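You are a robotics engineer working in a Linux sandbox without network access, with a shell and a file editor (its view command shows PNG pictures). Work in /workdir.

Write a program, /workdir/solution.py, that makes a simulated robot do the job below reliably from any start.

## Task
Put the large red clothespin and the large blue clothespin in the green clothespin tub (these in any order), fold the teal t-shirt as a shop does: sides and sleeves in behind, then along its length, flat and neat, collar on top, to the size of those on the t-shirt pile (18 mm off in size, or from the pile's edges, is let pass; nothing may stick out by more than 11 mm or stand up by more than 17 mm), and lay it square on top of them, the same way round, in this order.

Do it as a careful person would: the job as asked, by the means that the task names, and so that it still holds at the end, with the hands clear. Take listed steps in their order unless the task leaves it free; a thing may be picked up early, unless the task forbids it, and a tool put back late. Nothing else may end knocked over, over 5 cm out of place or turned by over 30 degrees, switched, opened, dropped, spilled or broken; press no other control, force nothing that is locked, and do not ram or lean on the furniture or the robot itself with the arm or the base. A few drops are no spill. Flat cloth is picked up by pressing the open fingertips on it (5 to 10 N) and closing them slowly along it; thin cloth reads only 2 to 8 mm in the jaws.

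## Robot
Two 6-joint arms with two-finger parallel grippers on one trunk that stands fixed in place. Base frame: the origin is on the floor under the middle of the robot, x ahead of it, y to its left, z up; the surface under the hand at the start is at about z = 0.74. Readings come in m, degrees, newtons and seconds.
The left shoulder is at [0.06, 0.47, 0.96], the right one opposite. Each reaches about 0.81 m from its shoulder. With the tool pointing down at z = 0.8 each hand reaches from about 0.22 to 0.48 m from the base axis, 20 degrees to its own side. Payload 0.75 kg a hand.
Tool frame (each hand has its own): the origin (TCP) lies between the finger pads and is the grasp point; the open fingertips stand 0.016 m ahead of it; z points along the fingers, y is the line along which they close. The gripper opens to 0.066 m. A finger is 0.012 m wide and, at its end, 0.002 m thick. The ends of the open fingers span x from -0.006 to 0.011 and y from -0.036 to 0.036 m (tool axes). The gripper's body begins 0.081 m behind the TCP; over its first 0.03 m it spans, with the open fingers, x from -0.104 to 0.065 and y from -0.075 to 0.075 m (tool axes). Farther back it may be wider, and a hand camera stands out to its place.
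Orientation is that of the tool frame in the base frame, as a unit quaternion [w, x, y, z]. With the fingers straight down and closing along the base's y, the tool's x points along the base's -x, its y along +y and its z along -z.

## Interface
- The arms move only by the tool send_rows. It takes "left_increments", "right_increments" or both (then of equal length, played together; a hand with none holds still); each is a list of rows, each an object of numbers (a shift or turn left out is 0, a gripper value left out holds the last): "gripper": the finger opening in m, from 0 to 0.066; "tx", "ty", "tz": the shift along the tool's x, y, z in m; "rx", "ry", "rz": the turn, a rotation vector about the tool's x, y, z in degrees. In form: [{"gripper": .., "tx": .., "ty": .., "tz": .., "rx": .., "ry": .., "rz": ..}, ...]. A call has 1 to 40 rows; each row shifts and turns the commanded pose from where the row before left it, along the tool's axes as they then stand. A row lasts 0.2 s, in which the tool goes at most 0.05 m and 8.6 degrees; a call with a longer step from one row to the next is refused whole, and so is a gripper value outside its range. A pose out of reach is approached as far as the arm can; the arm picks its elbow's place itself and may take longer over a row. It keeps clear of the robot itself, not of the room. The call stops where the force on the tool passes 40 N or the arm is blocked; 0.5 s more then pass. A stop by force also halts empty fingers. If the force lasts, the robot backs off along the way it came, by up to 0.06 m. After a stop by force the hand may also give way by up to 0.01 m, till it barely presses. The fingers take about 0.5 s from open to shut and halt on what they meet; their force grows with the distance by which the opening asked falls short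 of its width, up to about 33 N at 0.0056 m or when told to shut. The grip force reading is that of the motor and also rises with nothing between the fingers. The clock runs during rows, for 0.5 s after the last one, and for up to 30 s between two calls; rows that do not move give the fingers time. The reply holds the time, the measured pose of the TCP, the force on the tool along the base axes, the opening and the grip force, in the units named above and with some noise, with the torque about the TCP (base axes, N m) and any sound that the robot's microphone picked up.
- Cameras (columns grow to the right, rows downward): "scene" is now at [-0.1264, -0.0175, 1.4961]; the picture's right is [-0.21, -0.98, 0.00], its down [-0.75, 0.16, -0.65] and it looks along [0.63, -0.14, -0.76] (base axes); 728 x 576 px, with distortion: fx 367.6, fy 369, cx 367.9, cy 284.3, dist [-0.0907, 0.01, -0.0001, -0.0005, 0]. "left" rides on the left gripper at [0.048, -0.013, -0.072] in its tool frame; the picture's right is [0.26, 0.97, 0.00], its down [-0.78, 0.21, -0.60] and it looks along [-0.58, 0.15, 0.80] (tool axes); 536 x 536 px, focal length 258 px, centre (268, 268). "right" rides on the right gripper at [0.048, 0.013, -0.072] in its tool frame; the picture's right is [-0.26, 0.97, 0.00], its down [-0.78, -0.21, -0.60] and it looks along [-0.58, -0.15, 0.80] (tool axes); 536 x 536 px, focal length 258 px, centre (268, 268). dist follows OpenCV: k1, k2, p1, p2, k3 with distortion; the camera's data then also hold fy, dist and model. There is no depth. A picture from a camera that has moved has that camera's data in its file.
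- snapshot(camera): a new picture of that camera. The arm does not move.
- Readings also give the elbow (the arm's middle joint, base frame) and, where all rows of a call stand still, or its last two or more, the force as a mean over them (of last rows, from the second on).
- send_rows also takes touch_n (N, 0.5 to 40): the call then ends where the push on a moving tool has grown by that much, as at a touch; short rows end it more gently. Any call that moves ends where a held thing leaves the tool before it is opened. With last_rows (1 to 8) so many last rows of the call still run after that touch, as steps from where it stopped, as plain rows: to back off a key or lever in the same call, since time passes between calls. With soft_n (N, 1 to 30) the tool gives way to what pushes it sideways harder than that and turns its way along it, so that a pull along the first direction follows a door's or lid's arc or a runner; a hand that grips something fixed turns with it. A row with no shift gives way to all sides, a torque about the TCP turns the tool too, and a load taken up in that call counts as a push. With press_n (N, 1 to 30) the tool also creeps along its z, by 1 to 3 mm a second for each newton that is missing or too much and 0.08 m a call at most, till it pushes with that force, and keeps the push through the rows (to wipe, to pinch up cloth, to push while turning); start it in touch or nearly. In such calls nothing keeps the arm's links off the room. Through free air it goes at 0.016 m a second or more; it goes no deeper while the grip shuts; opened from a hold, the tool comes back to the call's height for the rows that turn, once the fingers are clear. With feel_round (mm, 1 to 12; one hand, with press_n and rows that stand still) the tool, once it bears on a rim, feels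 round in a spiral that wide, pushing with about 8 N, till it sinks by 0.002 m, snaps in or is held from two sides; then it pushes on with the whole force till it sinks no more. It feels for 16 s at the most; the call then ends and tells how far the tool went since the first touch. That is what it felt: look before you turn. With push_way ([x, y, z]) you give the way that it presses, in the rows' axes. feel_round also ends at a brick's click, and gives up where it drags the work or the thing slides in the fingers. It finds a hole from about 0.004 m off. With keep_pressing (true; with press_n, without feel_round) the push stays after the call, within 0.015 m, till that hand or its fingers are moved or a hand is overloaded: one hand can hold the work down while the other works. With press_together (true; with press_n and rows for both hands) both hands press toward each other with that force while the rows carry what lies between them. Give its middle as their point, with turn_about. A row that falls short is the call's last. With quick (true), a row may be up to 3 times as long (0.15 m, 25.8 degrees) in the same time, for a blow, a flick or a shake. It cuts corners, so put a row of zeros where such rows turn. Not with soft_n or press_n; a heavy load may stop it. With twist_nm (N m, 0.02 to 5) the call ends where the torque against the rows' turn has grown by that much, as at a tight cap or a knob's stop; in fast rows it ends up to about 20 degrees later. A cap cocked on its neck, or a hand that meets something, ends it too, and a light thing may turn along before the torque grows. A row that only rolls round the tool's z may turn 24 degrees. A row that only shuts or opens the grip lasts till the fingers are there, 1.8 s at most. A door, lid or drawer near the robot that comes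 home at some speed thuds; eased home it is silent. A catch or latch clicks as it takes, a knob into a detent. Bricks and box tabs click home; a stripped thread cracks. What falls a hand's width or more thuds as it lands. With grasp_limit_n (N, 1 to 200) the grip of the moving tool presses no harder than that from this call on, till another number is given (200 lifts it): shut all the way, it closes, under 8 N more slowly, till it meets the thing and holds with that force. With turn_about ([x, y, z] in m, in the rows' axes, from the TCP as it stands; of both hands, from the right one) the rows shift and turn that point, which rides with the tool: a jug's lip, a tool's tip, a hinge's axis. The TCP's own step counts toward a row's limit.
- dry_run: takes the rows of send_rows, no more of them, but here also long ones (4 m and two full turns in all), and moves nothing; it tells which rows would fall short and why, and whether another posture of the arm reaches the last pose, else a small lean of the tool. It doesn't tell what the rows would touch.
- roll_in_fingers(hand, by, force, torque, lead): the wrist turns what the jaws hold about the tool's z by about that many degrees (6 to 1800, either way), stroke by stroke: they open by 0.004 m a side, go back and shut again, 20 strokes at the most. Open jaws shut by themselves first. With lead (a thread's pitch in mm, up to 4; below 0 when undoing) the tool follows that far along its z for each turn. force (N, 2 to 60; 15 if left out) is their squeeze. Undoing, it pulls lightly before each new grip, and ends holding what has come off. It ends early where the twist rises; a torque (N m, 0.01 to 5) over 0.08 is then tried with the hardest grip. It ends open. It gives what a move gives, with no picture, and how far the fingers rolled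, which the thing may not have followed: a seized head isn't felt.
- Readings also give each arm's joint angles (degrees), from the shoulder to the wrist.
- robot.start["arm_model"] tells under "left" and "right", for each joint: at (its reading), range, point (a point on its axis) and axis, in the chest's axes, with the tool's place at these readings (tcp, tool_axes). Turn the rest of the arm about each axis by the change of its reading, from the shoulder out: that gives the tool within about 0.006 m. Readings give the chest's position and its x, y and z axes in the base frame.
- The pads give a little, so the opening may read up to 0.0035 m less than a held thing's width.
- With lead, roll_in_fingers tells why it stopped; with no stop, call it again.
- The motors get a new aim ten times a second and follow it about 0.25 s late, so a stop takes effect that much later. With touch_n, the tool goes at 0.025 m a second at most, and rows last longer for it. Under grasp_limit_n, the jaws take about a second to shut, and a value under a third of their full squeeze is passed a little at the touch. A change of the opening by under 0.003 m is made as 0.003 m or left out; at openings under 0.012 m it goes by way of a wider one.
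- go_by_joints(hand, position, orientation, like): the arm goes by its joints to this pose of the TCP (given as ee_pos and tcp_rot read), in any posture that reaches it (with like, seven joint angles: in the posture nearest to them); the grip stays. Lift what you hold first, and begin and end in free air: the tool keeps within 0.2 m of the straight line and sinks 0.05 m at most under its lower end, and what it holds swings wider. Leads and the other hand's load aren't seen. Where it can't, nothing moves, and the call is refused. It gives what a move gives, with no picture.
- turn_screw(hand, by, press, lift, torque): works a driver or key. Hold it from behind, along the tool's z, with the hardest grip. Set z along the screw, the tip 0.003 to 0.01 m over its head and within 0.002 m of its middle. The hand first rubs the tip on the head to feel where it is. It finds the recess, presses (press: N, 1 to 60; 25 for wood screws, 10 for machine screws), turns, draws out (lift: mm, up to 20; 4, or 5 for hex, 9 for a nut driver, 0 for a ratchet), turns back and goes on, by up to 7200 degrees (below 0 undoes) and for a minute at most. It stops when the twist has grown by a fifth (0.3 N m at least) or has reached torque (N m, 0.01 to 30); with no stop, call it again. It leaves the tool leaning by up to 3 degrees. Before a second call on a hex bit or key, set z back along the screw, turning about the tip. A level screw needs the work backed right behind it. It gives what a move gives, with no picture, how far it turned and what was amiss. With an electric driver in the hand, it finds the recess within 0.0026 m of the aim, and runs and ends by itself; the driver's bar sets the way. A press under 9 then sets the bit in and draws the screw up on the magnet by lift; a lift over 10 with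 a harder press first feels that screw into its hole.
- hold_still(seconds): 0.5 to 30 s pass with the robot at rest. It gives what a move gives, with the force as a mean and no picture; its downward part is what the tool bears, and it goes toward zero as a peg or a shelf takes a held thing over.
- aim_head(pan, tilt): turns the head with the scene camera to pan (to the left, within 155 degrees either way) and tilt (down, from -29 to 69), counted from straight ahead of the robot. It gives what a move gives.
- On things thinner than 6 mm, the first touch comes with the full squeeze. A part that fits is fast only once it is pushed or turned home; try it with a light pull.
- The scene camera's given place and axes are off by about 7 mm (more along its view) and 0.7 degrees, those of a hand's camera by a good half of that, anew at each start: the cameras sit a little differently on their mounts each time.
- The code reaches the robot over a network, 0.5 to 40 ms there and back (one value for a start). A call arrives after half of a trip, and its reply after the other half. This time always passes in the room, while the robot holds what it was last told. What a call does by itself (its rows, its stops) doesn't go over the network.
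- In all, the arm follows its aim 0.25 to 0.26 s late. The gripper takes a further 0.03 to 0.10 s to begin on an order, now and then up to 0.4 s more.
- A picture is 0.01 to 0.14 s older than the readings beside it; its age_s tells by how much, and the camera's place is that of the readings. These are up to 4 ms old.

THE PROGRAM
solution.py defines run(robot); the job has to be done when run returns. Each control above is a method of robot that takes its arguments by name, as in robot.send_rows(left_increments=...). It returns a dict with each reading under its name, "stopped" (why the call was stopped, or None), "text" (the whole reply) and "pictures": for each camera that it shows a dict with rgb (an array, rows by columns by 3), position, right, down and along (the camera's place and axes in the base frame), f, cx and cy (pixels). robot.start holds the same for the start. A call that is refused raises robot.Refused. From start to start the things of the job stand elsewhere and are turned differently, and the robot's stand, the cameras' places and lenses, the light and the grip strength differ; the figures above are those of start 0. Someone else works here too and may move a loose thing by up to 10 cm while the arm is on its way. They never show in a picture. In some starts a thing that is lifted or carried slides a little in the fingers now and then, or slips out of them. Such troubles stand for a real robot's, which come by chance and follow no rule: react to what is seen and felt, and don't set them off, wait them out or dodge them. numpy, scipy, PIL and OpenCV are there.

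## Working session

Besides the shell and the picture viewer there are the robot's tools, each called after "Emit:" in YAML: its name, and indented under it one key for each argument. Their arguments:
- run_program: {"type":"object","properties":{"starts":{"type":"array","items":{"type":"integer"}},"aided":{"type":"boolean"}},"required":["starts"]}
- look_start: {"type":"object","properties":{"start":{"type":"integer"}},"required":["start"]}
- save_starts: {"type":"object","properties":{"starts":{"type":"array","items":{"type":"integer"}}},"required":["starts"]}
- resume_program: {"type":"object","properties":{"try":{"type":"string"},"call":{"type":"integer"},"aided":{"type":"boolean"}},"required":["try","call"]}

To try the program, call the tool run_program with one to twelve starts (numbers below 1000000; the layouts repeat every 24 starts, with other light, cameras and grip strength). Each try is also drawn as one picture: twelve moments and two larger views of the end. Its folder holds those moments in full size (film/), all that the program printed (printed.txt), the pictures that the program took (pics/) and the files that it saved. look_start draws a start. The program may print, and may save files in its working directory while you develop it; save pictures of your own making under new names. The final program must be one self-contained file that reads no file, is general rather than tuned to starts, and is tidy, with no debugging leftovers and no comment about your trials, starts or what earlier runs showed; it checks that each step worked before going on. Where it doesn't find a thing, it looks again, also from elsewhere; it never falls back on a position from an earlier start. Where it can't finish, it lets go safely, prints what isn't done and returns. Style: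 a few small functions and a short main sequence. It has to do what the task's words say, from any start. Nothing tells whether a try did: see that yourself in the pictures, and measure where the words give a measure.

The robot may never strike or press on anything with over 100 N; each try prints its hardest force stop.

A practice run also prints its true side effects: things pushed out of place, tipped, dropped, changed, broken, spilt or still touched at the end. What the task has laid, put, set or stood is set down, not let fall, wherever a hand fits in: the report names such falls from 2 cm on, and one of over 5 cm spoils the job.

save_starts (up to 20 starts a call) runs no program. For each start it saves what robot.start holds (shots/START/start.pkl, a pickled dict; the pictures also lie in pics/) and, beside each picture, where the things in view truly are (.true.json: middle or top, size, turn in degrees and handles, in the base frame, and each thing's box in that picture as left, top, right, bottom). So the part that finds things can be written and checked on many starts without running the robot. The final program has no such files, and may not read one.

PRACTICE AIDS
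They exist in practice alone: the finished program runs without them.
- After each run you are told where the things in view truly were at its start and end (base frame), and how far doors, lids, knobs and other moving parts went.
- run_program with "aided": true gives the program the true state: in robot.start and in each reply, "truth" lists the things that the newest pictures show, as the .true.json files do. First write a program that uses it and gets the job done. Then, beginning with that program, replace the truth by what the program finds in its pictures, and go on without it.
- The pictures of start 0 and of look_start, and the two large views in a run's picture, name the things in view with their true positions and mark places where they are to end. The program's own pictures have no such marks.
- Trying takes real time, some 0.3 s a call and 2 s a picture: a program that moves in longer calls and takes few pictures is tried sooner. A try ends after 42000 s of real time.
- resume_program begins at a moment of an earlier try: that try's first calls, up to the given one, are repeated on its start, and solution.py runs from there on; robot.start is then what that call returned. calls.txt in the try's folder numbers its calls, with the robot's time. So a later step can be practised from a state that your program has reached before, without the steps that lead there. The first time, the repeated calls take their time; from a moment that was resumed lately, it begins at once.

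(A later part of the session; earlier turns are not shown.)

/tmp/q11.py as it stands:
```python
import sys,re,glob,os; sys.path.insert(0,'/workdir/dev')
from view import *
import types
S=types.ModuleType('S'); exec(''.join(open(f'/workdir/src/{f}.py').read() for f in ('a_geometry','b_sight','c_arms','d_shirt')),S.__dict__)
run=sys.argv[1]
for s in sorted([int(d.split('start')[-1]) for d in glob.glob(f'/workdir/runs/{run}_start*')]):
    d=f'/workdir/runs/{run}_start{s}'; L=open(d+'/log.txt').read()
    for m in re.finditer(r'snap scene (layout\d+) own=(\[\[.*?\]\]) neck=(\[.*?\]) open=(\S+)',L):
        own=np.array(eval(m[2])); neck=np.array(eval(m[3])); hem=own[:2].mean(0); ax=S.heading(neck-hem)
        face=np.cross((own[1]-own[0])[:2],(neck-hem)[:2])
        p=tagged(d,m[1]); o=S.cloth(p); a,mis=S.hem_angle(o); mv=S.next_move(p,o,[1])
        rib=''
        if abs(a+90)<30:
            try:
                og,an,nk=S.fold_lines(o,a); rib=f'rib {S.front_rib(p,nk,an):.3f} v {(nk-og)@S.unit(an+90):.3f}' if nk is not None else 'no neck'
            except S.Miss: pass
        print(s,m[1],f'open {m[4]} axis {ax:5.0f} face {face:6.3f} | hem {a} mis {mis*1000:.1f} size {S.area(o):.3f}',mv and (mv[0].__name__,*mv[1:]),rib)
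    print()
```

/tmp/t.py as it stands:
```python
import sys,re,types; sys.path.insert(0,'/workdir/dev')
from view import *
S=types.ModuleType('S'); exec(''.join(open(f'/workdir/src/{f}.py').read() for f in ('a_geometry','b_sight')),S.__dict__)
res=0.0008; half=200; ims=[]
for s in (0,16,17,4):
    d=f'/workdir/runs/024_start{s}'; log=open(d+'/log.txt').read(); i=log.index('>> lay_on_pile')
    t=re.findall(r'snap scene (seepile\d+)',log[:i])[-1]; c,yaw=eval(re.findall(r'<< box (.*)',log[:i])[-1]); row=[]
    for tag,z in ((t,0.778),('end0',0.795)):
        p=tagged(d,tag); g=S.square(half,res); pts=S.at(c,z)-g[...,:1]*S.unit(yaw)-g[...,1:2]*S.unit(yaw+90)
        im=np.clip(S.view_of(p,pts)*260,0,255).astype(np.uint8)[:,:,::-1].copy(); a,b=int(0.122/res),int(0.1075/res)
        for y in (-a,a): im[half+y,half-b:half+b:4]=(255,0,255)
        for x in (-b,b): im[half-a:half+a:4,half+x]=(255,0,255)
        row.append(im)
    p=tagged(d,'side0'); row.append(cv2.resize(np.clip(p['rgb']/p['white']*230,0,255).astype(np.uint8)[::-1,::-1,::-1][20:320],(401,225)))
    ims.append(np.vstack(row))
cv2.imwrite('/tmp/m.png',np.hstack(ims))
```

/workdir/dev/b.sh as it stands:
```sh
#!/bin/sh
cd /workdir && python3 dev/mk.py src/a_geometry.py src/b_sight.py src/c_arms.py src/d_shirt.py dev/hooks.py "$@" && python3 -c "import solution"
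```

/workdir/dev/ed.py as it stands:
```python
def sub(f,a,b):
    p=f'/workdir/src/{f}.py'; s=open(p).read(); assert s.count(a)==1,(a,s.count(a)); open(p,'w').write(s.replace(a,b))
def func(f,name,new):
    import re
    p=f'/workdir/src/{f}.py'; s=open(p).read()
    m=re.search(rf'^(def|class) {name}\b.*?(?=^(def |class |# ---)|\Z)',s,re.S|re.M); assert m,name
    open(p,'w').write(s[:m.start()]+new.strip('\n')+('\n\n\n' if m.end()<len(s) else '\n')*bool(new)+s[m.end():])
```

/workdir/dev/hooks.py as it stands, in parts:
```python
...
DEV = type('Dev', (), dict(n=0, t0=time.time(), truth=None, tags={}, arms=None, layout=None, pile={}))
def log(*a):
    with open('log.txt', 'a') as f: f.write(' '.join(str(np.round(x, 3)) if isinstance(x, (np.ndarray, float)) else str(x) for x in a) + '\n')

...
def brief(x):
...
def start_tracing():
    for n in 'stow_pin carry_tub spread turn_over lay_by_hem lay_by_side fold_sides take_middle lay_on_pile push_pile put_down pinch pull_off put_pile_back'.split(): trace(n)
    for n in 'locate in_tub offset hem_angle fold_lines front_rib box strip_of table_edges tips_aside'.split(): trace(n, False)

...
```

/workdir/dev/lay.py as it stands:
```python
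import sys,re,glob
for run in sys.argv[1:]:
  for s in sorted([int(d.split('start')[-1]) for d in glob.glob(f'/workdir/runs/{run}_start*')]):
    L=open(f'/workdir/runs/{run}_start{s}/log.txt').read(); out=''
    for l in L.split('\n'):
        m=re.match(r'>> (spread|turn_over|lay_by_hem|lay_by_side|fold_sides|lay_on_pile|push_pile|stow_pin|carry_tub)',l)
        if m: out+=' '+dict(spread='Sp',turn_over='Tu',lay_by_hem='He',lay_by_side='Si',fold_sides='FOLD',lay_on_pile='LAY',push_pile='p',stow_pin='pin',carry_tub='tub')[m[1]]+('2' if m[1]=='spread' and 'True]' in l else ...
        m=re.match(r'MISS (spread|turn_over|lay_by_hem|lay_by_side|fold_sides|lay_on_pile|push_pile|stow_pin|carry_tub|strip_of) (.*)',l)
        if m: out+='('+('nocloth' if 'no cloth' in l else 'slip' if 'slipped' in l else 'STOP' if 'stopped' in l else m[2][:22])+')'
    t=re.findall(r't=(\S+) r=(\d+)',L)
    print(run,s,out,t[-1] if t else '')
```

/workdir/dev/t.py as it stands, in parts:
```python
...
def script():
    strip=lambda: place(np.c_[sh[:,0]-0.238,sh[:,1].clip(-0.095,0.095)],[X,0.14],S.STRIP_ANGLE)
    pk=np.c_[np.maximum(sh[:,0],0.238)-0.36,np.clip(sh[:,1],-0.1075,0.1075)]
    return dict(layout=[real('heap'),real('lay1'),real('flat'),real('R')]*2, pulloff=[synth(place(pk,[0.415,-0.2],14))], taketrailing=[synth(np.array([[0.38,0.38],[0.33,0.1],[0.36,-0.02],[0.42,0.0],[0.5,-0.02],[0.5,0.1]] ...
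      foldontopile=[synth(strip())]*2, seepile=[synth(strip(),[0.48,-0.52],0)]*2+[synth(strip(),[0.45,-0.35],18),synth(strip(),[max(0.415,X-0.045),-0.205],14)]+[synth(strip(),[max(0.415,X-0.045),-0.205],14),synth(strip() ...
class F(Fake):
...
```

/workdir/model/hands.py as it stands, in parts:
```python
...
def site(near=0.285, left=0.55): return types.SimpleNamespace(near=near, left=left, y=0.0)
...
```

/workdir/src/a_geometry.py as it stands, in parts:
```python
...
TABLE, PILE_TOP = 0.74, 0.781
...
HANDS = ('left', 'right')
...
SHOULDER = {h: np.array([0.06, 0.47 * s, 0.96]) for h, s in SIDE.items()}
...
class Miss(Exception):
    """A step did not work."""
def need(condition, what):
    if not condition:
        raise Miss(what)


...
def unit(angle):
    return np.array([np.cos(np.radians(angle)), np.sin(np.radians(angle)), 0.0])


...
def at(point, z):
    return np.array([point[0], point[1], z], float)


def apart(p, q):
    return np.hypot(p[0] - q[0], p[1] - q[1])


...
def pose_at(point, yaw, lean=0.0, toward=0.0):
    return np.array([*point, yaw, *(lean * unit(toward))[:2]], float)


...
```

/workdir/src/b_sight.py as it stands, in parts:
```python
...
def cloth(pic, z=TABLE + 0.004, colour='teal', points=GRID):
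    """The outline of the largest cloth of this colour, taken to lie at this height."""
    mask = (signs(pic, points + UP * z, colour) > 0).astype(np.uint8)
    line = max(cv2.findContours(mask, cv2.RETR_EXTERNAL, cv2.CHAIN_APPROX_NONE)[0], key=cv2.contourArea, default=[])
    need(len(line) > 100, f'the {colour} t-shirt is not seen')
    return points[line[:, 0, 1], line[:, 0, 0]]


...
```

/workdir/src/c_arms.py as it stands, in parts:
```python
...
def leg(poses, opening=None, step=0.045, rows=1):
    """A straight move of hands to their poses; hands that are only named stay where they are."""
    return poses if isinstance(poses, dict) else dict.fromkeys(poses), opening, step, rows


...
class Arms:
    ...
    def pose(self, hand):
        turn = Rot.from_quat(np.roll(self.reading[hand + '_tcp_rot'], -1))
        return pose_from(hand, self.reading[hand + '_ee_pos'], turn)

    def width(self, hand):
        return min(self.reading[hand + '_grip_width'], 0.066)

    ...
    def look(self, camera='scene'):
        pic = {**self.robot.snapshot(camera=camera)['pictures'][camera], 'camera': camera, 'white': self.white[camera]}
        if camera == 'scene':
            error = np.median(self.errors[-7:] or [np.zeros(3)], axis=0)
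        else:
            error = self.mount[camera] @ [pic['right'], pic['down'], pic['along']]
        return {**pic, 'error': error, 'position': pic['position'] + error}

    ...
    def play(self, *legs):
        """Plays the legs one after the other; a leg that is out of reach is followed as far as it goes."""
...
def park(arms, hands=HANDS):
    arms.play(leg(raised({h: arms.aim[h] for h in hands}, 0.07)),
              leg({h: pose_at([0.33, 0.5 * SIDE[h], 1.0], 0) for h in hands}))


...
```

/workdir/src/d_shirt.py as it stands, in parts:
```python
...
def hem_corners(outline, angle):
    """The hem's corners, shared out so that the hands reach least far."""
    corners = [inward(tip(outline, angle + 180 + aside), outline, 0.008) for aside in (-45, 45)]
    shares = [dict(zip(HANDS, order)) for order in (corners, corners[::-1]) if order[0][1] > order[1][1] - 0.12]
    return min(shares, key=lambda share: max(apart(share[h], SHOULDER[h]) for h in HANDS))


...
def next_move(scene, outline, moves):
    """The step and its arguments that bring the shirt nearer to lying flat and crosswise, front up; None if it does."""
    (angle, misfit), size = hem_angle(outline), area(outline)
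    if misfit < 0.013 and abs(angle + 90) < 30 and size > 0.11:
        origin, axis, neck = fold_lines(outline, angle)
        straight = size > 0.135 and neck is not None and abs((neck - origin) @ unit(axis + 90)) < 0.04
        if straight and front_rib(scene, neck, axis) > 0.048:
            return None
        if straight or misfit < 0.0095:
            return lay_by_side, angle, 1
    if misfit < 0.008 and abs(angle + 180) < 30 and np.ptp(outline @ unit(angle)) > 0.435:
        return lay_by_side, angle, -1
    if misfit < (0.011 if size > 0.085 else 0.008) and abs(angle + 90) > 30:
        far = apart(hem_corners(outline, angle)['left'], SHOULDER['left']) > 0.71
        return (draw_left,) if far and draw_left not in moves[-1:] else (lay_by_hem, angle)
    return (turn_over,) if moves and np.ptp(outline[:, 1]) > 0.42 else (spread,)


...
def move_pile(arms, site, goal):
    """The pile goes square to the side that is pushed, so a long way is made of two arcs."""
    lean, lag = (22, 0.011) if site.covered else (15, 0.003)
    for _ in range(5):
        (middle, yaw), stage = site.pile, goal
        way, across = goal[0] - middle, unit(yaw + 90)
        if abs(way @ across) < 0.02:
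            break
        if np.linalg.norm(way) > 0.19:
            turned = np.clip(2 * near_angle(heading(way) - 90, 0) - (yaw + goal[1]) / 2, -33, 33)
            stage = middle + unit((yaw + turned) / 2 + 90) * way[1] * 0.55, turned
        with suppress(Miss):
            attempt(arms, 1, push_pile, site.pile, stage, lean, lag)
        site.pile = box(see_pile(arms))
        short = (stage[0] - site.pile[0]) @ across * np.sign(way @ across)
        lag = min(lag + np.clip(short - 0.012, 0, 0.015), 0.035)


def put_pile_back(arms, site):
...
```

```bash
cd /workdir; cat > /tmp/e2.py <<'E'
import sys; sys.path.insert(0,'/workdir/dev')
from ed import *
sub('d_shirt','''    for _ in range(5):
        (middle, yaw), stage = site.pile, goal
        way, across = goal[0] - middle, unit(yaw + 90)
        if abs(way @ across) < 0.02:
            break
''','''    for _ in range(7):
        (middle, yaw), stage = site.pile, goal
        way, across = goal[0] - middle, unit(yaw + 90)
        if abs(way @ across) < 0.02:
            return
''')
sub('d_shirt',"0.015), 0.035)\n","0.015), 0.035)\n    raise Miss('the t-shirt pile does not move')\n")
E
python3 /tmp/e2.py; cat > dev/x.py <<'E'

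def experiment():
    global attempt, leave_fold, edges, check_edges, drape, fold_onto_pile, next_move, to_go
    _edges, _leave, _attempt, _drape, _fold, _next, _to_go = edges, leave_fold, attempt, drape, fold_onto_pile, next_move, to_go
    DEV.round = DEV.drape = -1; DEV.moves = 0
    def edges(*a):
        e = _edges(*a); log('   edges', sys._getframe(1).f_code.co_name, (e * 1000).astype(int).tolist()); return e
    def packet(arms, pile, tag):
        o = cloth(arms.look('scene', tag), PILE_TOP + 0.014)
        e = _edges(o, pile[0], pile[1], (-0.1, -0.05, 0, 0.05, 0.085)); f = _edges(o, pile[0], pile[1] - 90, (-0.08, -0.055, 0, 0.055, 0.08))
        log('PACKET', tag, 'R', (e[:, 0] * 1000).astype(int), 'L', (e[:, 1] * 1000).astype(int), 'near', (f[:, 0] * 1000).astype(int), 'far', (f[:, 1] * 1000).astype(int))
    def hands(arms, tag):
        log('HANDS', tag, {h: [np.round(arms.aim[h], 4).tolist(), np.round(arms.pose(h), 4).tolist(), arms.width(h)] for h in HANDS})
    def to_go(arms, hand, *pile):
        r = _to_go(arms, hand, *pile); log('TOGO', hand, round(r * 1000)); return r
    def drape(arms, hang, pile):
        DEV.drape += 1; _drape(arms, hang, pile); log('DRAPE', DEV.drape, brief(hang), brief(pile)); hands(arms, f'd{DEV.drape}')
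    def leave_fold(arms):
        pile = sys._getframe(1).f_locals['pile']
        packet(arms, pile, 'pulled'); hands(arms, 'pulled'); [to_go(arms, h, *pile) for h in HANDS]; _leave(arms); packet(arms, pile, 'end0')
    def check_edges(arms, *pile):
        packet(arms, pile, 'end1'); c, yaw = pile
        with suppress(Miss):
            arms.play(leg({'right': pose_at(at(c - unit(yaw + 90) * 0.0, 0.93), yaw + 90, -30, yaw + 90)}, 0.066)); arms.look('right', 'topR'); park(arms, ['right'])
    def next_move(*a):
        DEV.moves += 1; need(DEV.moves < 11, 'move cap'); return _next(*a)
E
sed -i 's/layonpile=\[/drapeevenly=[/' dev/t.py; sh dev/b.sh dev/x.py && python3 dev/t.py 0 2>&1 | tail -40; grep -e MISS -e DRAPE -e TOGO /tmp/dry/log.txt | cut -c1-200; python3 /tmp/q11.py 028 2>/dev/null | grep -E '^(3|6|15|16|7|4) ' | cut -c1-130
```

```text
0 237.5
DRAPE 0 {'asides': {'left': 0.045, 'right': -0.055}, 'outs': {'left': 29.0, 'right': 43.79}, 'roll': 22, 'wider': 0.018, 'skew': -0.006} [[0.422, -0.207, 0.0], 14.036]
DRAPE 1 {'asides': {'left': 0.045, 'right': -0.055}, 'outs': {'left': 29.0, 'right': 43.79}, 'roll': 22, 'wider': 0.018, 'skew': 0.012} [[0.424, -0.215, 0.0], 14.036]
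DRAPE 2 {'asides': {'left': 0.045, 'right': -0.055}, 'outs': {'left': 29.0, 'right': 43.79}, 'roll': 22, 'wider': 0.018, 'skew': 0.012} [[0.426, -0.223, 0.0], 14.036]
DRAPE 3 {'asides': {'left': 0.045, 'right': -0.055}, 'outs': {'left': 29.0, 'right': 43.79}, 'roll': 22, 'wider': 0.018, 'skew': 0.012} [[0.428, -0.231, 0.0], 14.036]
TOGO left 16
TOGO right 4
TOGO left 3
TOGO right 1
TOGO left 0
TOGO right 0
3 layout0 open 0.22 axis    -7 face -0.000 | hem -15 mis 25.3 size 0.037 ('spread',) 
3 layout1 open 0.65 axis  -161 face  0.056 | hem -168 mis 3.1 size 0.112 ('lay_by_hem', -168) 
3 layout2 open 0.89 axis   178 face  0.136 | hem -183 mis 3.7 size 0.159 ('lay_by_side', -183, -1) 
3 layout3 open 0.9 axis   -82 face  0.140 | hem -78 mis 5.3 size 0.160 None rib 0.077 v 0.008
3 layout4 open 0.14 axis   -73 face  0.007 | hem -78 mis 53.0 size 0.025 ('spread',) no neck
3 layout5 open 0.53 axis    99 face -0.096 | hem -228 mis 12.5 size 0.089 ('turn_over',) 
3 layout6 open 0.85 axis    80 face  0.129 | hem 81 mis 5.1 size 0.152 ('lay_by_hem', 81) 
3 layout7 open 0.72 axis    91 face -0.108 | hem 87 mis 12.7 size 0.129 ('turn_over',) 
3 layout8 open 0.72 axis    83 face  0.012 | hem -96 mis 11.4 size 0.127 ('turn_over',) no neck
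3 layout9 open 0.71 axis   152 face -0.093 | hem -195 mis 2.5 size 0.122 ('lay_by_hem', -195) 
3 layout10 open 0.87 axis   179 face -0.143 | hem -180 mis 3.2 size 0.153 ('lay_by_side', -180, -1) 
3 layout11 open 0.88 axis   -87 face -0.148 | hem -87 mis 3.0 size 0.156 ('lay_by_side', -87, 1) rib 0.010 v -0.004
3 layout12 open 0.82 axis   -95 face  0.119 | hem -90 mis 11.3 size 0.144 None rib 0.063 v -0.024
3 layout13 open 0.76 axis   -72 face -0.014 | hem -207 mis 15.8 size 0.135 ('turn_over',) 
4 layout0 open 0.22 axis     7 face -0.000 | hem -9 mis 25.3 size 0.039 ('spread',) 
4 layout1 open 0.64 axis  -171 face  0.049 | hem -174 mis 2.7 size 0.111 ('lay_by_hem', -174) 
4 layout2 open 0.94 axis  -179 face  0.147 | hem -183 mis 3.8 size 0.169 ('lay_by_side', -183, -1) 
4 layout3 open 0.92 axis   -85 face  0.147 | hem -84 mis 5.5 size 0.168 None rib 0.089 v 0.006
4 layout4 open 0.16 axis     8 face  0.008 | hem -27 mis 53.9 size 0.029 ('spread',) 
4 layout5 open 0.34 axis  -119 face -0.045 | hem -216 mis 16.4 size 0.058 ('turn_over',) 
4 layout6 open 0.8 axis   -84 face  0.130 | hem -78 mis 5.6 size 0.145 ('lay_by_side', -78, 1) no neck
4 layout7 open 0.74 axis   -95 face -0.118 | hem -96 mis 11.2 size 0.134 ('turn_over',) rib 0.048 v -0.027
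4 layout8 open 0.67 axis   -70 face -0.022 | hem -201 mis 16.0 size 0.121 ('turn_over',) 
4 layout9 open 0.71 axis  -171 face -0.078 | hem -180 mis 3.1 size 0.125 ('lay_by_hem', -180) 
4 layout10 open 0.89 axis  -176 face -0.141 | hem -180 mis 4.1 size 0.162 ('lay_by_side', -180, -1) 
4 layout11 open 0.84 axis   -86 face -0.139 | hem -87 mis 4.1 size 0.153 ('lay_by_side', -87, 1) no neck
4 layout12 open 0.81 axis   -94 face  0.126 | hem -90 mis 8.0 size 0.146 None rib 0.089 v -0.021
6 layout0 open 0.22 axis     9 face -0.000 | hem -6 mis 25.9 size 0.039 ('spread',) 
6 layout1 open 0.62 axis  -176 face  0.049 | hem -174 mis 2.7 size 0.107 ('lay_by_hem', -174) 
6 layout2 open 0.94 axis   179 face  0.137 | hem -180 mis 2.5 size 0.169 ('lay_by_side', -180, -1) 
6 layout3 open 0.94 axis   179 face  0.138 | hem -180 mis 2.2 size 0.169 ('lay_by_side', -180, -1) 
6 layout4 open 0.89 axis   -87 face  0.154 | hem -84 mis 2.5 size 0.158 None rib 0.085 v -0.002
6 layout5 open 0.19 axis    10 face  0.004 | hem -225 mis 45.6 size 0.032 ('spread',) 
6 layout6 open 0.54 axis   102 face -0.080 | hem -240 mis 12.6 size 0.091 ('turn_over',) 
6 layout7 open 0.8 axis    76 face  0.114 | hem 75 mis 9.4 size 0.141 ('lay_by_hem', 75) 
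6 layout8 open 0.82 axis    71 face  0.133 | hem 75 mis 3.7 size 0.144 ('lay_by_hem', 75) 
6 layout9 open 0.66 axis    86 face -0.090 | hem -105 mis 15.9 size 0.121 ('turn_over',) no neck
6 layout10 open 0.51 axis   108 face -0.019 | hem 3 mis 18.2 size 0.087 ('turn_over',) 
6 layout11 open 0.53 axis   103 face  0.047 | hem -165 mis 17.2 size 0.091 ('turn_over',) 
6 layout12 open 0.58 axis   108 face -0.052 | hem -249 mis 12.0 size 0.101 ('turn_over',) 
6 layout13 open 0.56 axis   100 face  0.065 | hem -111 mis 15.0 size 0.096 ('turn_over',) no neck
7 layout0 open 0.22 axis   -18 face -0.000 | hem -33 mis 23.8 size 0.040 ('spread',) 
7 layout1 open 0.67 axis  -165 face  0.070 | hem -165 mis 3.6 size 0.119 ('lay_by_hem', -165) 
7 layout2 open 0.96 axis   179 face  0.145 | hem -180 mis 4.5 size 0.179 ('lay_by_side', -180, -1) 
7 layout3 open 0.9 axis   -90 face  0.149 | hem -87 mis 5.1 size 0.165 None rib 0.087 v -0.005
7 layout4 open 0.51 axis   -79 face  0.033 | hem 12 mis 26.4 size 0.094 ('turn_over',) 
7 layout5 open 0.62 axis   -67 face -0.052 | hem -195 mis 16.5 size 0.108 ('turn_over',) 
7 layout6 open 0.79 axis  -172 face -0.094 | hem -177 mis 4.2 size 0.143 ('lay_by_hem', -177) 
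7 layout7 open 0.96 axis  -177 face -0.143 | hem -177 mis 4.3 size 0.177 ('lay_by_side', -177, -1) 
7 layout8 open 0.83 axis   -88 face -0.142 | hem -90 mis 2.8 size 0.154 ('lay_by_side', -90, 1) rib 0.010 v 0.003
7 layout9 open 0.81 axis   -93 face  0.124 | hem -87 mis 10.7 size 0.147 None rib 0.068 v -0.024
7 layout10 open 0.81 axis   -69 face -0.016 | hem -270 mis 16.4 size 0.148 ('turn_over',) 
7 layout11 open 0.74 axis  -142 face  0.078 | hem -159 mis 4.5 size 0.133 ('lay_by_hem', -159) 
7 layout12 open 0.9 axis  -179 face  0.132 | hem -180 mis 3.7 size 0.168 ('lay_by_side', -180, -1) 
7 layout13 open 0.88 axis   -90 face  0.136 | hem -87 mis 4.8 size 0.166 None rib 0.095 v -0.009
15 layout0 open 0.22 axis   -29 face -0.000 | hem -45 mis 24.1 size 0.038 ('spread',) 
15 layout1 open 0.17 axis    19 face  0.001 | hem -51 mis 46.9 size 0.028 ('spread',) 
15 layout2 open 0.54 axis    96 face  0.062 | hem -228 mis 14.7 size 0.096 ('turn_over',) 
15 layout3 open 0.47 axis   108 face -0.060 | hem -270 mis 15.0 size 0.082 ('turn_over',) 
15 layout4 open 0.42 axis   101 face  0.053 | hem -141 mis 19.2 size 0.072 ('turn_over',) 
15 layout5 open 0.42 axis   100 face  0.053 | hem -141 mis 18.7 size 0.072 ('turn_over',) 
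15 layout6 open 0.42 axis   100 face  0.053 | hem -138 mis 18.6 size 0.072 ('turn_over',) 
15 layout7 open 0.55 axis    85 face  0.032 | hem -132 mis 13.9 size 0.098 ('turn_over',) 
15 layout8 open 0.67 axis    80 face  0.061 | hem -264 mis 12.5 size 0.120 ('spread',) 
15 layout9 open 0.55 axis    94 face -0.051 | hem -138 mis 15.1 size 0.098 ('turn_over',) 
15 layout10 open 0.82 axis    83 face -0.114 | hem 81 mis 7.2 size 0.151 ('lay_by_hem', 81) 
15 layout11 open 0.73 axis   139 face  0.092 | hem -204 mis 7.7 size 0.131 ('lay_by_side', -204, -1) 
15 layout12 open 0.76 axis   -97 face  0.104 | hem -81 mis 7.6 size 0.139 ('lay_by_side', -81, 1) no neck
15 layout13 open 0.89 axis   -87 face -0.142 | hem -87 mis 3.9 size 0.161 ('lay_by_side', -87, 1) rib 0.029 v 0.011
15 layout14 open 0.84 axis   -92 face  0.131 | hem -90 mis 5.6 size 0.153 None rib 0.063 v -0.040
15 layout15 open 0.82 axis   -90 face -0.117 | hem -93 mis 3.9 size 0.150 ('lay_by_side', -93, 1) rib 0.010 v 0.022
16 layout0 open 0.22 axis    15 face -0.001 | hem 0 mis 26.2 size 0.038 ('spread',) 
16 layout1 open 0.65 axis  -161 face  0.056 | hem -168 mis 3.8 size 0.111 ('lay_by_hem', -168) 
16 layout2 open 0.93 axis   180 face  0.144 | hem -180 mis 2.8 size 0.161 ('lay_by_side', -180, -1) 
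16 layout3 open 0.91 axis   -86 face  0.147 | hem -84 mis 3.8 size 0.158 None rib 0.088 v 0.016
16 layout4 open 0.15 axis    14 face  0.000 | hem -63 mis 45.4 size 0.028 ('spread',) no neck
16 layout5 open 0.59 axis   106 face  0.131 | hem -237 mis 12.5 size 0.102 ('turn_over',) 
16 layout6 open 0.86 axis    87 face -0.127 | hem 84 mis 6.2 size 0.152 ('lay_by_hem', 84) 
16 layout7 open 0.79 axis    80 face  0.084 | hem -87 mis 11.9 size 0.139 ('turn_over',) no neck
16 layout8 open 0.71 axis    85 face -0.104 | hem -270 mis 4.0 size 0.129 ('lay_by_hem', -270) 
16 layout9 open 0.64 axis    77 face  0.007 | hem -99 mis 16.5 size 0.111 ('turn_over',) no neck
16 layout10 open 0.63 axis    77 face  0.007 | hem -96 mis 15.4 size 0.111 ('turn_over',) no neck
16 layout11 open 0.76 axis    90 face -0.093 | hem -267 mis 3.5 size 0.133 ('lay_by_hem', -267) 
16 layout12 open 0.61 axis   119 face  0.056 | hem 0 mis 18.1 size 0.107 ('turn_over',) 
```

```bash
cd /workdir; cat > /tmp/e3.py <<'E'
import sys; sys.path.insert(0,'/workdir/dev')
from ed import *
sub('d_shirt',"far = apart(hem_corners(outline, angle)['left'], SHOULDER['left']) > 0.71","far = unit(angle)[1] > 0.7 and apart(hem_corners(outline, angle)['left'], SHOULDER['left']) > 0.675")
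E
python3 /tmp/e3.py; sed -i "s/lay_by_hem lay_by_side fold_sides/lay_by_hem draw_left lay_by_side fold_sides/" dev/hooks.py; sed -i "s/(spread|turn_over|/(spread|draw_left|turn_over|/; s/dict(spread='Sp',/dict(spread='Sp',draw_left='Dl',/" dev/lay.py; sh dev/b.sh dev/x.py && python3 dev/t.py 0 2>&1 | tail -4
```

```text
0 237.5
```

Emit:
run_program:
  starts: [6,31,26,32,33,35,36,41,42,44,45,46]
  aided: true

```text
start 6: the program ran to its end; ended at 391 s after 175 calls; force stops 0; side effects: none; picture: runs/029_start6/film.png
truly, at the start (base frame, m): large red clothespin middle [0.328, 0.131, 0.748], turned -88.0 degrees; peg tub top [0.586, 0.096, 0.744], turned -123.0 degrees; large blue clothespin middle [0.397, 0.208, 0.748], turned 88.0 degrees; teal t-shirt middle [0.536, -0.2, 0.768], its own corners (two of the hem, then the upper outer ends) [[0.551, -0.24, 0.743], [0.489, -0.244, 0.741], [0.513, -0.059, 0.741], [0.599, -0.261, 0.745]], the middle of its top edge [0.605, -0.229, 0.742], 22% lying open; green clothespin tub middle [0.586, 0.096, 0.76], turned -123.0 degrees
truly, at the end (base frame, m): large red clothespin middle [0.572, 0.116, 0.752], turned -98.0 degrees; peg tub top [0.586, 0.1, 0.744], turned -123.0 degrees; large blue clothespin middle [0.61, 0.096, 0.752], turned 65.0 degrees; teal t-shirt middle [0.516, -0.595, 0.791], its own corners (two of the hem, then the upper outer ends) [[0.624, -0.468, 0.779], [0.653, -0.617, 0.796], [0.541, -0.584, 0.786], [0.583, -0.592, 0.798]], the middle of its top edge [0.623, -0.581, 0.802], 30% lying open; folded orange t-shirt middle [0.523, -0.586, 0.771], turned -73.0 degrees; folded yellow t-shirt middle [0.532, -0.58, 0.75], turned -73.0 degrees

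start 31: the program ran to its end; ended at 473 s after 216 calls; force stops 0; side effects: none; picture: runs/029_start31/film.png
truly, at the start (base frame, m): large red clothespin middle [0.332, 0.145, 0.748], turned -72.0 degrees; peg tub top [0.534, 0.153, 0.744], turned -73.0 degrees; large blue clothespin middle [0.422, 0.123, 0.748], turned -74.0 degrees; teal t-shirt middle [0.521, -0.183, 0.768], its own corners (two of the hem, then the upper outer ends) [[0.517, -0.226, 0.743], [0.46, -0.202, 0.741], [0.564, -0.047, 0.741], [0.551, -0.266, 0.745]], the middle of its top edge [0.57, -0.241, 0.742], 22% lying open; green clothespin tub middle [0.534, 0.153, 0.76], turned -73.0 degrees
truly, at the end (base frame, m): large red clothespin middle [0.497, 0.146, 0.752], turned -74.0 degrees; peg tub top [0.527, 0.159, 0.744], turned -77.0 degrees; large blue clothespin middle [0.535, 0.159, 0.752], turned -77.0 degrees; teal t-shirt middle [0.545, -0.569, 0.793], its own corners (two of the hem, then the upper outer ends) [[0.661, -0.464, 0.788], [0.673, -0.587, 0.789], [0.606, -0.553, 0.791], [0.605, -0.569, 0.8]], the middle of its top edge [0.659, -0.548, 0.794], 29% lying open; folded orange t-shirt middle [0.546, -0.567, 0.771], turned -82.0 degrees; folded yellow t-shirt middle [0.556, -0.561, 0.75], turned -82.0 degrees

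start 26: the program ran to its end; ended at 336 s after 155 calls; force stops 0; side effects: none; picture: runs/029_start26/film.png
truly, at the start (base frame, m): large red clothespin middle [0.337, 0.084, 0.748], turned -100.0 degrees; peg tub top [0.615, 0.159, 0.744], turned -80.0 degrees; large blue clothespin middle [0.461, 0.142, 0.748], turned -122.0 degrees; teal t-shirt middle [0.473, -0.277, 0.768], its own corners (two of the hem, then the upper outer ends) [[0.466, -0.319, 0.743], [0.411, -0.292, 0.741], [0.523, -0.143, 0.741], [0.498, -0.361, 0.745]], the middle of its top edge [0.518, -0.337, 0.742], 22% lying open; green clothespin tub middle [0.615, 0.159, 0.76], turned -80.0 degrees
truly, at the end (base frame, m): large red clothespin middle [0.608, 0.146, 0.752], turned -73.0 degrees; peg tub top [0.619, 0.155, 0.744], turned -78.0 degrees; large blue clothespin middle [0.642, 0.15, 0.752], turned -74.0 degrees; teal t-shirt middle [0.473, -0.686, 0.792], its own corners (two of the hem, then the upper outer ends) [[0.591, -0.585, 0.789], [0.605, -0.694, 0.792], [0.527, -0.695, 0.79], [0.513, -0.721, 0.803]], the middle of its top edge [0.581, -0.67, 0.788], 29% lying open; folded orange t-shirt middle [0.475, -0.684, 0.771], turned -79.0 degrees; folded yellow t-shirt middle [0.485, -0.677, 0.75], turned -79.0 degrees; red shop towel middle [0.673, 0.626, 0.758], its own corners [[0.629, 0.635, 0.741], [0.593, 0.568, 0.755], [0.716, 0.477, 0.742], [0.691, 0.753, 0.741]], 33% lying open

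start 32: the program ran to its end; ended at 321 s after 150 calls; force stops 0; side effects: none; picture: runs/029_start32/film.png
truly, at the start (base frame, m): large red clothespin middle [0.302, 0.129, 0.748], turned 104.0 degrees; peg tub top [0.541, 0.194, 0.744], turned -76.0 degrees; large blue clothespin middle [0.419, 0.132, 0.748], turned -59.0 degrees; teal t-shirt middle [0.525, -0.199, 0.768], its own corners (two of the hem, then the upper outer ends) [[0.531, -0.242, 0.743], [0.47, -0.232, 0.741], [0.534, -0.057, 0.741], [0.574, -0.272, 0.745]], the middle of its top edge [0.586, -0.243, 0.742], 22% lying open; green clothespin tub middle [0.541, 0.194, 0.76], turned -76.0 degrees
truly, at the end (base frame, m): large red clothespin middle [0.527, 0.186, 0.752], turned 103.0 degrees; peg tub top [0.546, 0.185, 0.744], turned -78.0 degrees; large blue clothespin middle [0.557, 0.188, 0.752], turned -84.0 degrees; teal t-shirt middle [0.45, -0.626, 0.793], its own corners (two of the hem, then the upper outer ends) [[0.597, -0.578, 0.789], [0.567, -0.68, 0.801], [0.487, -0.643, 0.786], [0.507, -0.66, 0.8]], the middle of its top edge [0.558, -0.65, 0.797], 29% lying open; folded orange t-shirt middle [0.455, -0.619, 0.771], turned -103.0 degrees; folded yellow t-shirt middle [0.464, -0.628, 0.75], turned -103.0 degrees; red shop towel middle [0.673, 0.626, 0.758], its own corners [[0.629, 0.635, 0.741], [0.593, 0.568, 0.755], [0.711, 0.477, 0.742], [0.691, 0.753, 0.741]], 33% lying open

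start 33: the program ran to its end; ended at 348 s after 153 calls; force stops 0; side effects: none; picture: runs/029_start33/film.png
truly, at the start (base frame, m): large red clothespin middle [0.278, 0.006, 0.748], turned -94.0 degrees; peg tub top [0.449, 0.037, 0.744], turned -39.0 degrees; large blue clothespin middle [0.309, 0.103, 0.748], turned -128.0 degrees; teal t-shirt middle [0.43, -0.231, 0.768], its own corners (two of the hem, then the upper outer ends) [[0.433, -0.274, 0.743], [0.372, -0.26, 0.741], [0.448, -0.09, 0.741], [0.473, -0.308, 0.745]], the middle of its top edge [0.487, -0.28, 0.742], 22% lying open; green clothespin tub middle [0.449, 0.037, 0.76], turned -39.0 degrees
truly, at the end (base frame, m): large red clothespin middle [0.431, 0.02, 0.752], turned -33.0 degrees; peg tub top [0.445, 0.034, 0.744], turned -35.0 degrees; large blue clothespin middle [0.451, 0.039, 0.752], turned -33.0 degrees; teal t-shirt middle [0.364, -0.662, 0.793], its own corners (two of the hem, then the upper outer ends) [[0.497, -0.658, 0.79], [0.48, -0.724, 0.798], [0.398, -0.666, 0.79], [0.408, -0.685, 0.797]], the middle of its top edge [0.471, -0.688, 0.799], 28% lying open; folded orange t-shirt middle [0.373, -0.663, 0.771], turned -102.0 degrees; folded yellow t-shirt middle [0.383, -0.673, 0.75], turned -103.0 degrees; red shop towel middle [0.573, 0.626, 0.758], its own corners [[0.529, 0.635, 0.741], [0.493, 0.568, 0.755], [0.611, 0.477, 0.742], [0.591, 0.753, 0.741]], 33% lying open

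start 35: the program ran to its end; ended at 344 s after 152 calls; force stops 0; side effects: none; picture: runs/029_start35/film.png
truly, at the start (base frame, m): large red clothespin middle [0.256, 0.036, 0.748], turned -63.0 degrees; peg tub top [0.522, 0.044, 0.744], turned -114.0 degrees; large blue clothespin middle [0.375, 0.152, 0.748], turned -128.0 degrees; teal t-shirt middle [0.32, -0.222, 0.768], its own corners (two of the hem, then the upper outer ends) [[0.329, -0.264, 0.743], [0.267, -0.259, 0.741], [0.318, -0.08, 0.741], [0.373, -0.292, 0.745]], the middle of its top edge [0.384, -0.262, 0.742], 22% lying open; green clothespin tub middle [0.522, 0.044, 0.76], turned -114.0 degrees
truly, at the end (base frame, m): large red clothespin middle [0.512, 0.051, 0.752], turned -115.0 degrees; peg tub top [0.525, 0.036, 0.744], turned -115.0 degrees; large blue clothespin middle [0.54, 0.033, 0.752], turned -114.0 degrees; teal t-shirt middle [0.423, -0.615, 0.793], its own corners (two of the hem, then the upper outer ends) [[0.552, -0.558, 0.79], [0.556, -0.656, 0.791], [0.457, -0.605, 0.793], [0.472, -0.654, 0.797]], the middle of its top edge [0.519, -0.57, 0.799], 27% lying open; folded orange t-shirt middle [0.44, -0.615, 0.771], turned -85.0 degrees; folded yellow t-shirt middle [0.453, -0.611, 0.75], turned -86.0 degrees; red shop towel middle [0.573, 0.627, 0.758], its own corners [[0.529, 0.635, 0.741], [0.493, 0.568, 0.755], [0.611, 0.478, 0.742], [0.59, 0.754, 0.741]], 33% lying open

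start 36: the program ran to its end; ended at 294 s after 138 calls; force stops 0; side effects: none; picture: runs/029_start36/film.png
truly, at the start (base frame, m): large red clothespin middle [0.276, 0.227, 0.748], turned -65.0 degrees; peg tub top [0.604, 0.17, 0.744], turned -71.0 degrees; large blue clothespin middle [0.475, 0.315, 0.748], turned -68.0 degrees; teal t-shirt middle [0.474, -0.005, 0.768], its own corners (two of the hem, then the upper outer ends) [[0.487, -0.046, 0.743], [0.425, -0.047, 0.741], [0.457, 0.137, 0.741], [0.534, -0.069, 0.745]], the middle of its top edge [0.541, -0.037, 0.742], 22% lying open; green clothespin tub middle [0.604, 0.17, 0.76], turned -71.0 degrees; folded orange t-shirt middle [0.392, -0.465, 0.771], turned -83.0 degrees
truly, at the end (base frame, m): large red clothespin middle [0.6, 0.159, 0.752], turned -70.0 degrees; peg tub top [0.612, 0.165, 0.744], turned -69.0 degrees; large blue clothespin middle [0.633, 0.164, 0.752], turned -71.0 degrees; teal t-shirt middle [0.38, -0.463, 0.793], its own corners (two of the hem, then the upper outer ends) [[0.505, -0.393, 0.788], [0.503, -0.497, 0.791], [0.442, -0.449, 0.797], [0.435, -0.473, 0.807]], the middle of its top edge [0.494, -0.457, 0.795], 28% lying open; folded orange t-shirt middle [0.383, -0.469, 0.771], turned -85.0 degrees; folded yellow t-shirt middle [0.397, -0.46, 0.75], turned -83.0 degrees

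start 41: the program ran to its end; ended at 315 s after 140 calls; force stops 0; side effects: none; picture: runs/029_start41/film.png
truly, at the start (base frame, m): large red clothespin middle [0.462, 0.135, 0.748], turned -122.0 degrees; peg tub top [0.576, 0.312, 0.744], turned -96.0 degrees; large blue clothespin middle [0.405, 0.284, 0.748], turned -122.0 degrees; teal t-shirt middle [0.501, -0.026, 0.768], its own corners (two of the hem, then the upper outer ends) [[0.498, -0.07, 0.743], [0.44, -0.048, 0.741], [0.538, 0.111, 0.741], [0.533, -0.109, 0.745]], the middle of its top edge [0.551, -0.082, 0.742], 22% lying open; green clothespin tub middle [0.576, 0.312, 0.76], turned -96.0 degrees
truly, at the end (base frame, m): large red clothespin middle [0.571, 0.308, 0.752], turned -102.0 degrees; peg tub top [0.592, 0.308, 0.744], turned -102.0 degrees; large blue clothespin middle [0.596, 0.301, 0.752], turned -104.0 degrees; teal t-shirt middle [0.431, -0.536, 0.792], its own corners (two of the hem, then the upper outer ends) [[0.573, -0.475, 0.776], [0.551, -0.599, 0.794], [0.469, -0.54, 0.786], [0.491, -0.55, 0.798]], the middle of its top edge [0.538, -0.559, 0.798], 30% lying open; folded orange t-shirt middle [0.432, -0.536, 0.771], turned -98.0 degrees; folded yellow t-shirt middle [0.44, -0.542, 0.75], turned -98.0 degrees; green clothespin tub middle [0.592, 0.308, 0.76], turned -102.0 degrees

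start 42: the program ran to its end; ended at 344 s after 154 calls; force stops 0; side effects: none; picture: runs/029_start42/film.png
truly, at the start (base frame, m): large red clothespin middle [0.262, 0.069, 0.748], turned -87.0 degrees; peg tub top [0.461, 0.0, 0.744], turned -110.0 degrees; large blue clothespin middle [0.329, 0.073, 0.748], turned -135.0 degrees; teal t-shirt middle [0.411, -0.387, 0.768], its own corners (two of the hem, then the upper outer ends) [[0.424, -0.428, 0.743], [0.362, -0.429, 0.741], [0.395, -0.245, 0.741], [0.471, -0.451, 0.745]], the middle of its top edge [0.478, -0.42, 0.742], 22% lying open; green clothespin tub middle [0.461, 0.0, 0.76], turned -110.0 degrees
truly, at the end (base frame, m): large red clothespin middle [0.434, 0.006, 0.752], turned -107.0 degrees; peg tub top [0.468, -0.009, 0.744], turned -109.0 degrees; large blue clothespin middle [0.452, 0.012, 0.752], turned -107.0 degrees; teal t-shirt middle [0.366, -0.698, 0.792], its own corners (two of the hem, then the upper outer ends) [[0.515, -0.709, 0.783], [0.454, -0.789, 0.793], [0.367, -0.769, 0.791], [0.39, -0.753, 0.802]], the middle of its top edge [0.461, -0.759, 0.795], 29% lying open; folded orange t-shirt middle [0.373, -0.695, 0.771], turned -120.0 degrees; folded yellow t-shirt middle [0.382, -0.697, 0.75], turned -121.0 degrees; red shop towel middle [0.573, 0.526, 0.758], its own corners [[0.529, 0.535, 0.741], [0.493, 0.468, 0.755], [0.611, 0.377, 0.742], [0.591, 0.653, 0.741]], 33% lying open

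start 44: the program ran to its end; ended at 318 s after 147 calls; force stops 0; side effects: none; picture: runs/029_start44/film.png
truly, at the start (base frame, m): large red clothespin middle [0.285, 0.12, 0.748], turned -59.0 degrees; peg tub top [0.571, 0.119, 0.744], turned -115.0 degrees; large blue clothespin middle [0.381, 0.124, 0.748], turned -80.0 degrees; teal t-shirt middle [0.467, -0.245, 0.768], its own corners (two of the hem, then the upper outer ends) [[0.464, -0.288, 0.743], [0.406, -0.266, 0.741], [0.504, -0.108, 0.741], [0.499, -0.327, 0.745]], the middle of its top edge [0.517, -0.301, 0.742], 22% lying open; green clothespin tub middle [0.571, 0.119, 0.76], turned -115.0 degrees
truly, at the end (base frame, m): large red clothespin middle [0.57, 0.13, 0.752], turned -117.0 degrees; peg tub top [0.577, 0.121, 0.744], turned -117.0 degrees; large blue clothespin middle [0.596, 0.108, 0.752], turned -117.0 degrees; teal t-shirt middle [0.432, -0.567, 0.796], its own corners (two of the hem, then the upper outer ends) [[0.556, -0.601, 0.793], [0.504, -0.669, 0.787], [0.451, -0.595, 0.793], [0.455, -0.611, 0.812]], the middle of its top edge [0.523, -0.607, 0.795], 26% lying open; folded orange t-shirt middle [0.448, -0.568, 0.771], turned -119.0 degrees; folded yellow t-shirt middle [0.457, -0.567, 0.75], turned -120.0 degrees; red shop towel middle [0.623, 0.677, 0.758], its own corners [[0.579, 0.685, 0.741], [0.543, 0.618, 0.755], [0.661, 0.528, 0.742], [0.64, 0.804, 0.741]], 33% lying open

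start 45: the program ran to its end; ended at 401 s after 173 calls; force stops 0; side effects: none; picture: runs/029_start45/film.png
truly, at the start (base frame, m): large red clothespin middle [0.396, 0.128, 0.748], turned 42.0 degrees; peg tub top [0.639, 0.137, 0.744], turned -83.0 degrees; large blue clothespin middle [0.454, 0.252, 0.748], turned -148.0 degrees; teal t-shirt middle [0.518, -0.208, 0.768], its own corners (two of the hem, then the upper outer ends) [[0.531, -0.25, 0.743], [0.468, -0.25, 0.741], [0.503, -0.067, 0.741], [0.577, -0.273, 0.745]], the middle of its top edge [0.585, -0.242, 0.742], 22% lying open; green clothespin tub middle [0.639, 0.137, 0.76], turned -83.0 degrees
truly, at the end (base frame, m): large red clothespin middle [0.629, 0.133, 0.752], turned 96.0 degrees; peg tub top [0.643, 0.136, 0.744], turned -86.0 degrees; large blue clothespin middle [0.647, 0.131, 0.752], turned 91.0 degrees; teal t-shirt middle [0.601, -0.509, 0.793], its own corners (two of the hem, then the upper outer ends) [[0.736, -0.439, 0.782], [0.717, -0.582, 0.793], [0.642, -0.607, 0.796], [0.657, -0.533, 0.792]], the middle of its top edge [0.705, -0.496, 0.788], 28% lying open; folded orange t-shirt middle [0.612, -0.507, 0.771], turned -97.0 degrees; folded yellow t-shirt middle [0.618, -0.512, 0.75], turned -98.0 degrees

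start 46: the program ran to its end; ended at 331 s after 148 calls; force stops 0; side effects: none; picture: runs/029_start46/film.png
truly, at the start (base frame, m): large red clothespin middle [0.352, 0.091, 0.748], turned 68.0 degrees; peg tub top [0.577, 0.123, 0.744], turned -116.0 degrees; large blue clothespin middle [0.413, 0.048, 0.748], turned -93.0 degrees; teal t-shirt middle [0.437, -0.235, 0.768], its own corners (two of the hem, then the upper outer ends) [[0.447, -0.277, 0.743], [0.385, -0.274, 0.741], [0.432, -0.093, 0.741], [0.492, -0.304, 0.745]], the middle of its top edge [0.502, -0.273, 0.742], 22% lying open; green clothespin tub middle [0.577, 0.123, 0.76], turned -116.0 degrees
truly, at the end (base frame, m): large red clothespin middle [0.566, 0.126, 0.752], turned 70.0 degrees; peg tub top [0.579, 0.116, 0.744], turned -115.0 degrees; large blue clothespin middle [0.613, 0.103, 0.752], turned -116.0 degrees; teal t-shirt middle [0.435, -0.634, 0.793], its own corners (two of the hem, then the upper outer ends) [[0.56, -0.576, 0.797], [0.559, -0.719, 0.79], [0.5, -0.631, 0.791], [0.483, -0.673, 0.797]], the middle of its top edge [0.533, -0.645, 0.797], 28% lying open; folded orange t-shirt middle [0.442, -0.637, 0.771], turned -92.0 degrees; folded yellow t-shirt middle [0.451, -0.64, 0.75], turned -92.0 degrees; red shop towel middle [0.673, 0.626, 0.758], its own corners [[0.629, 0.635, 0.741], [0.593, 0.568, 0.755], [0.711, 0.477, 0.742], [0.691, 0.753, 0.741]], 33% lying open
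```

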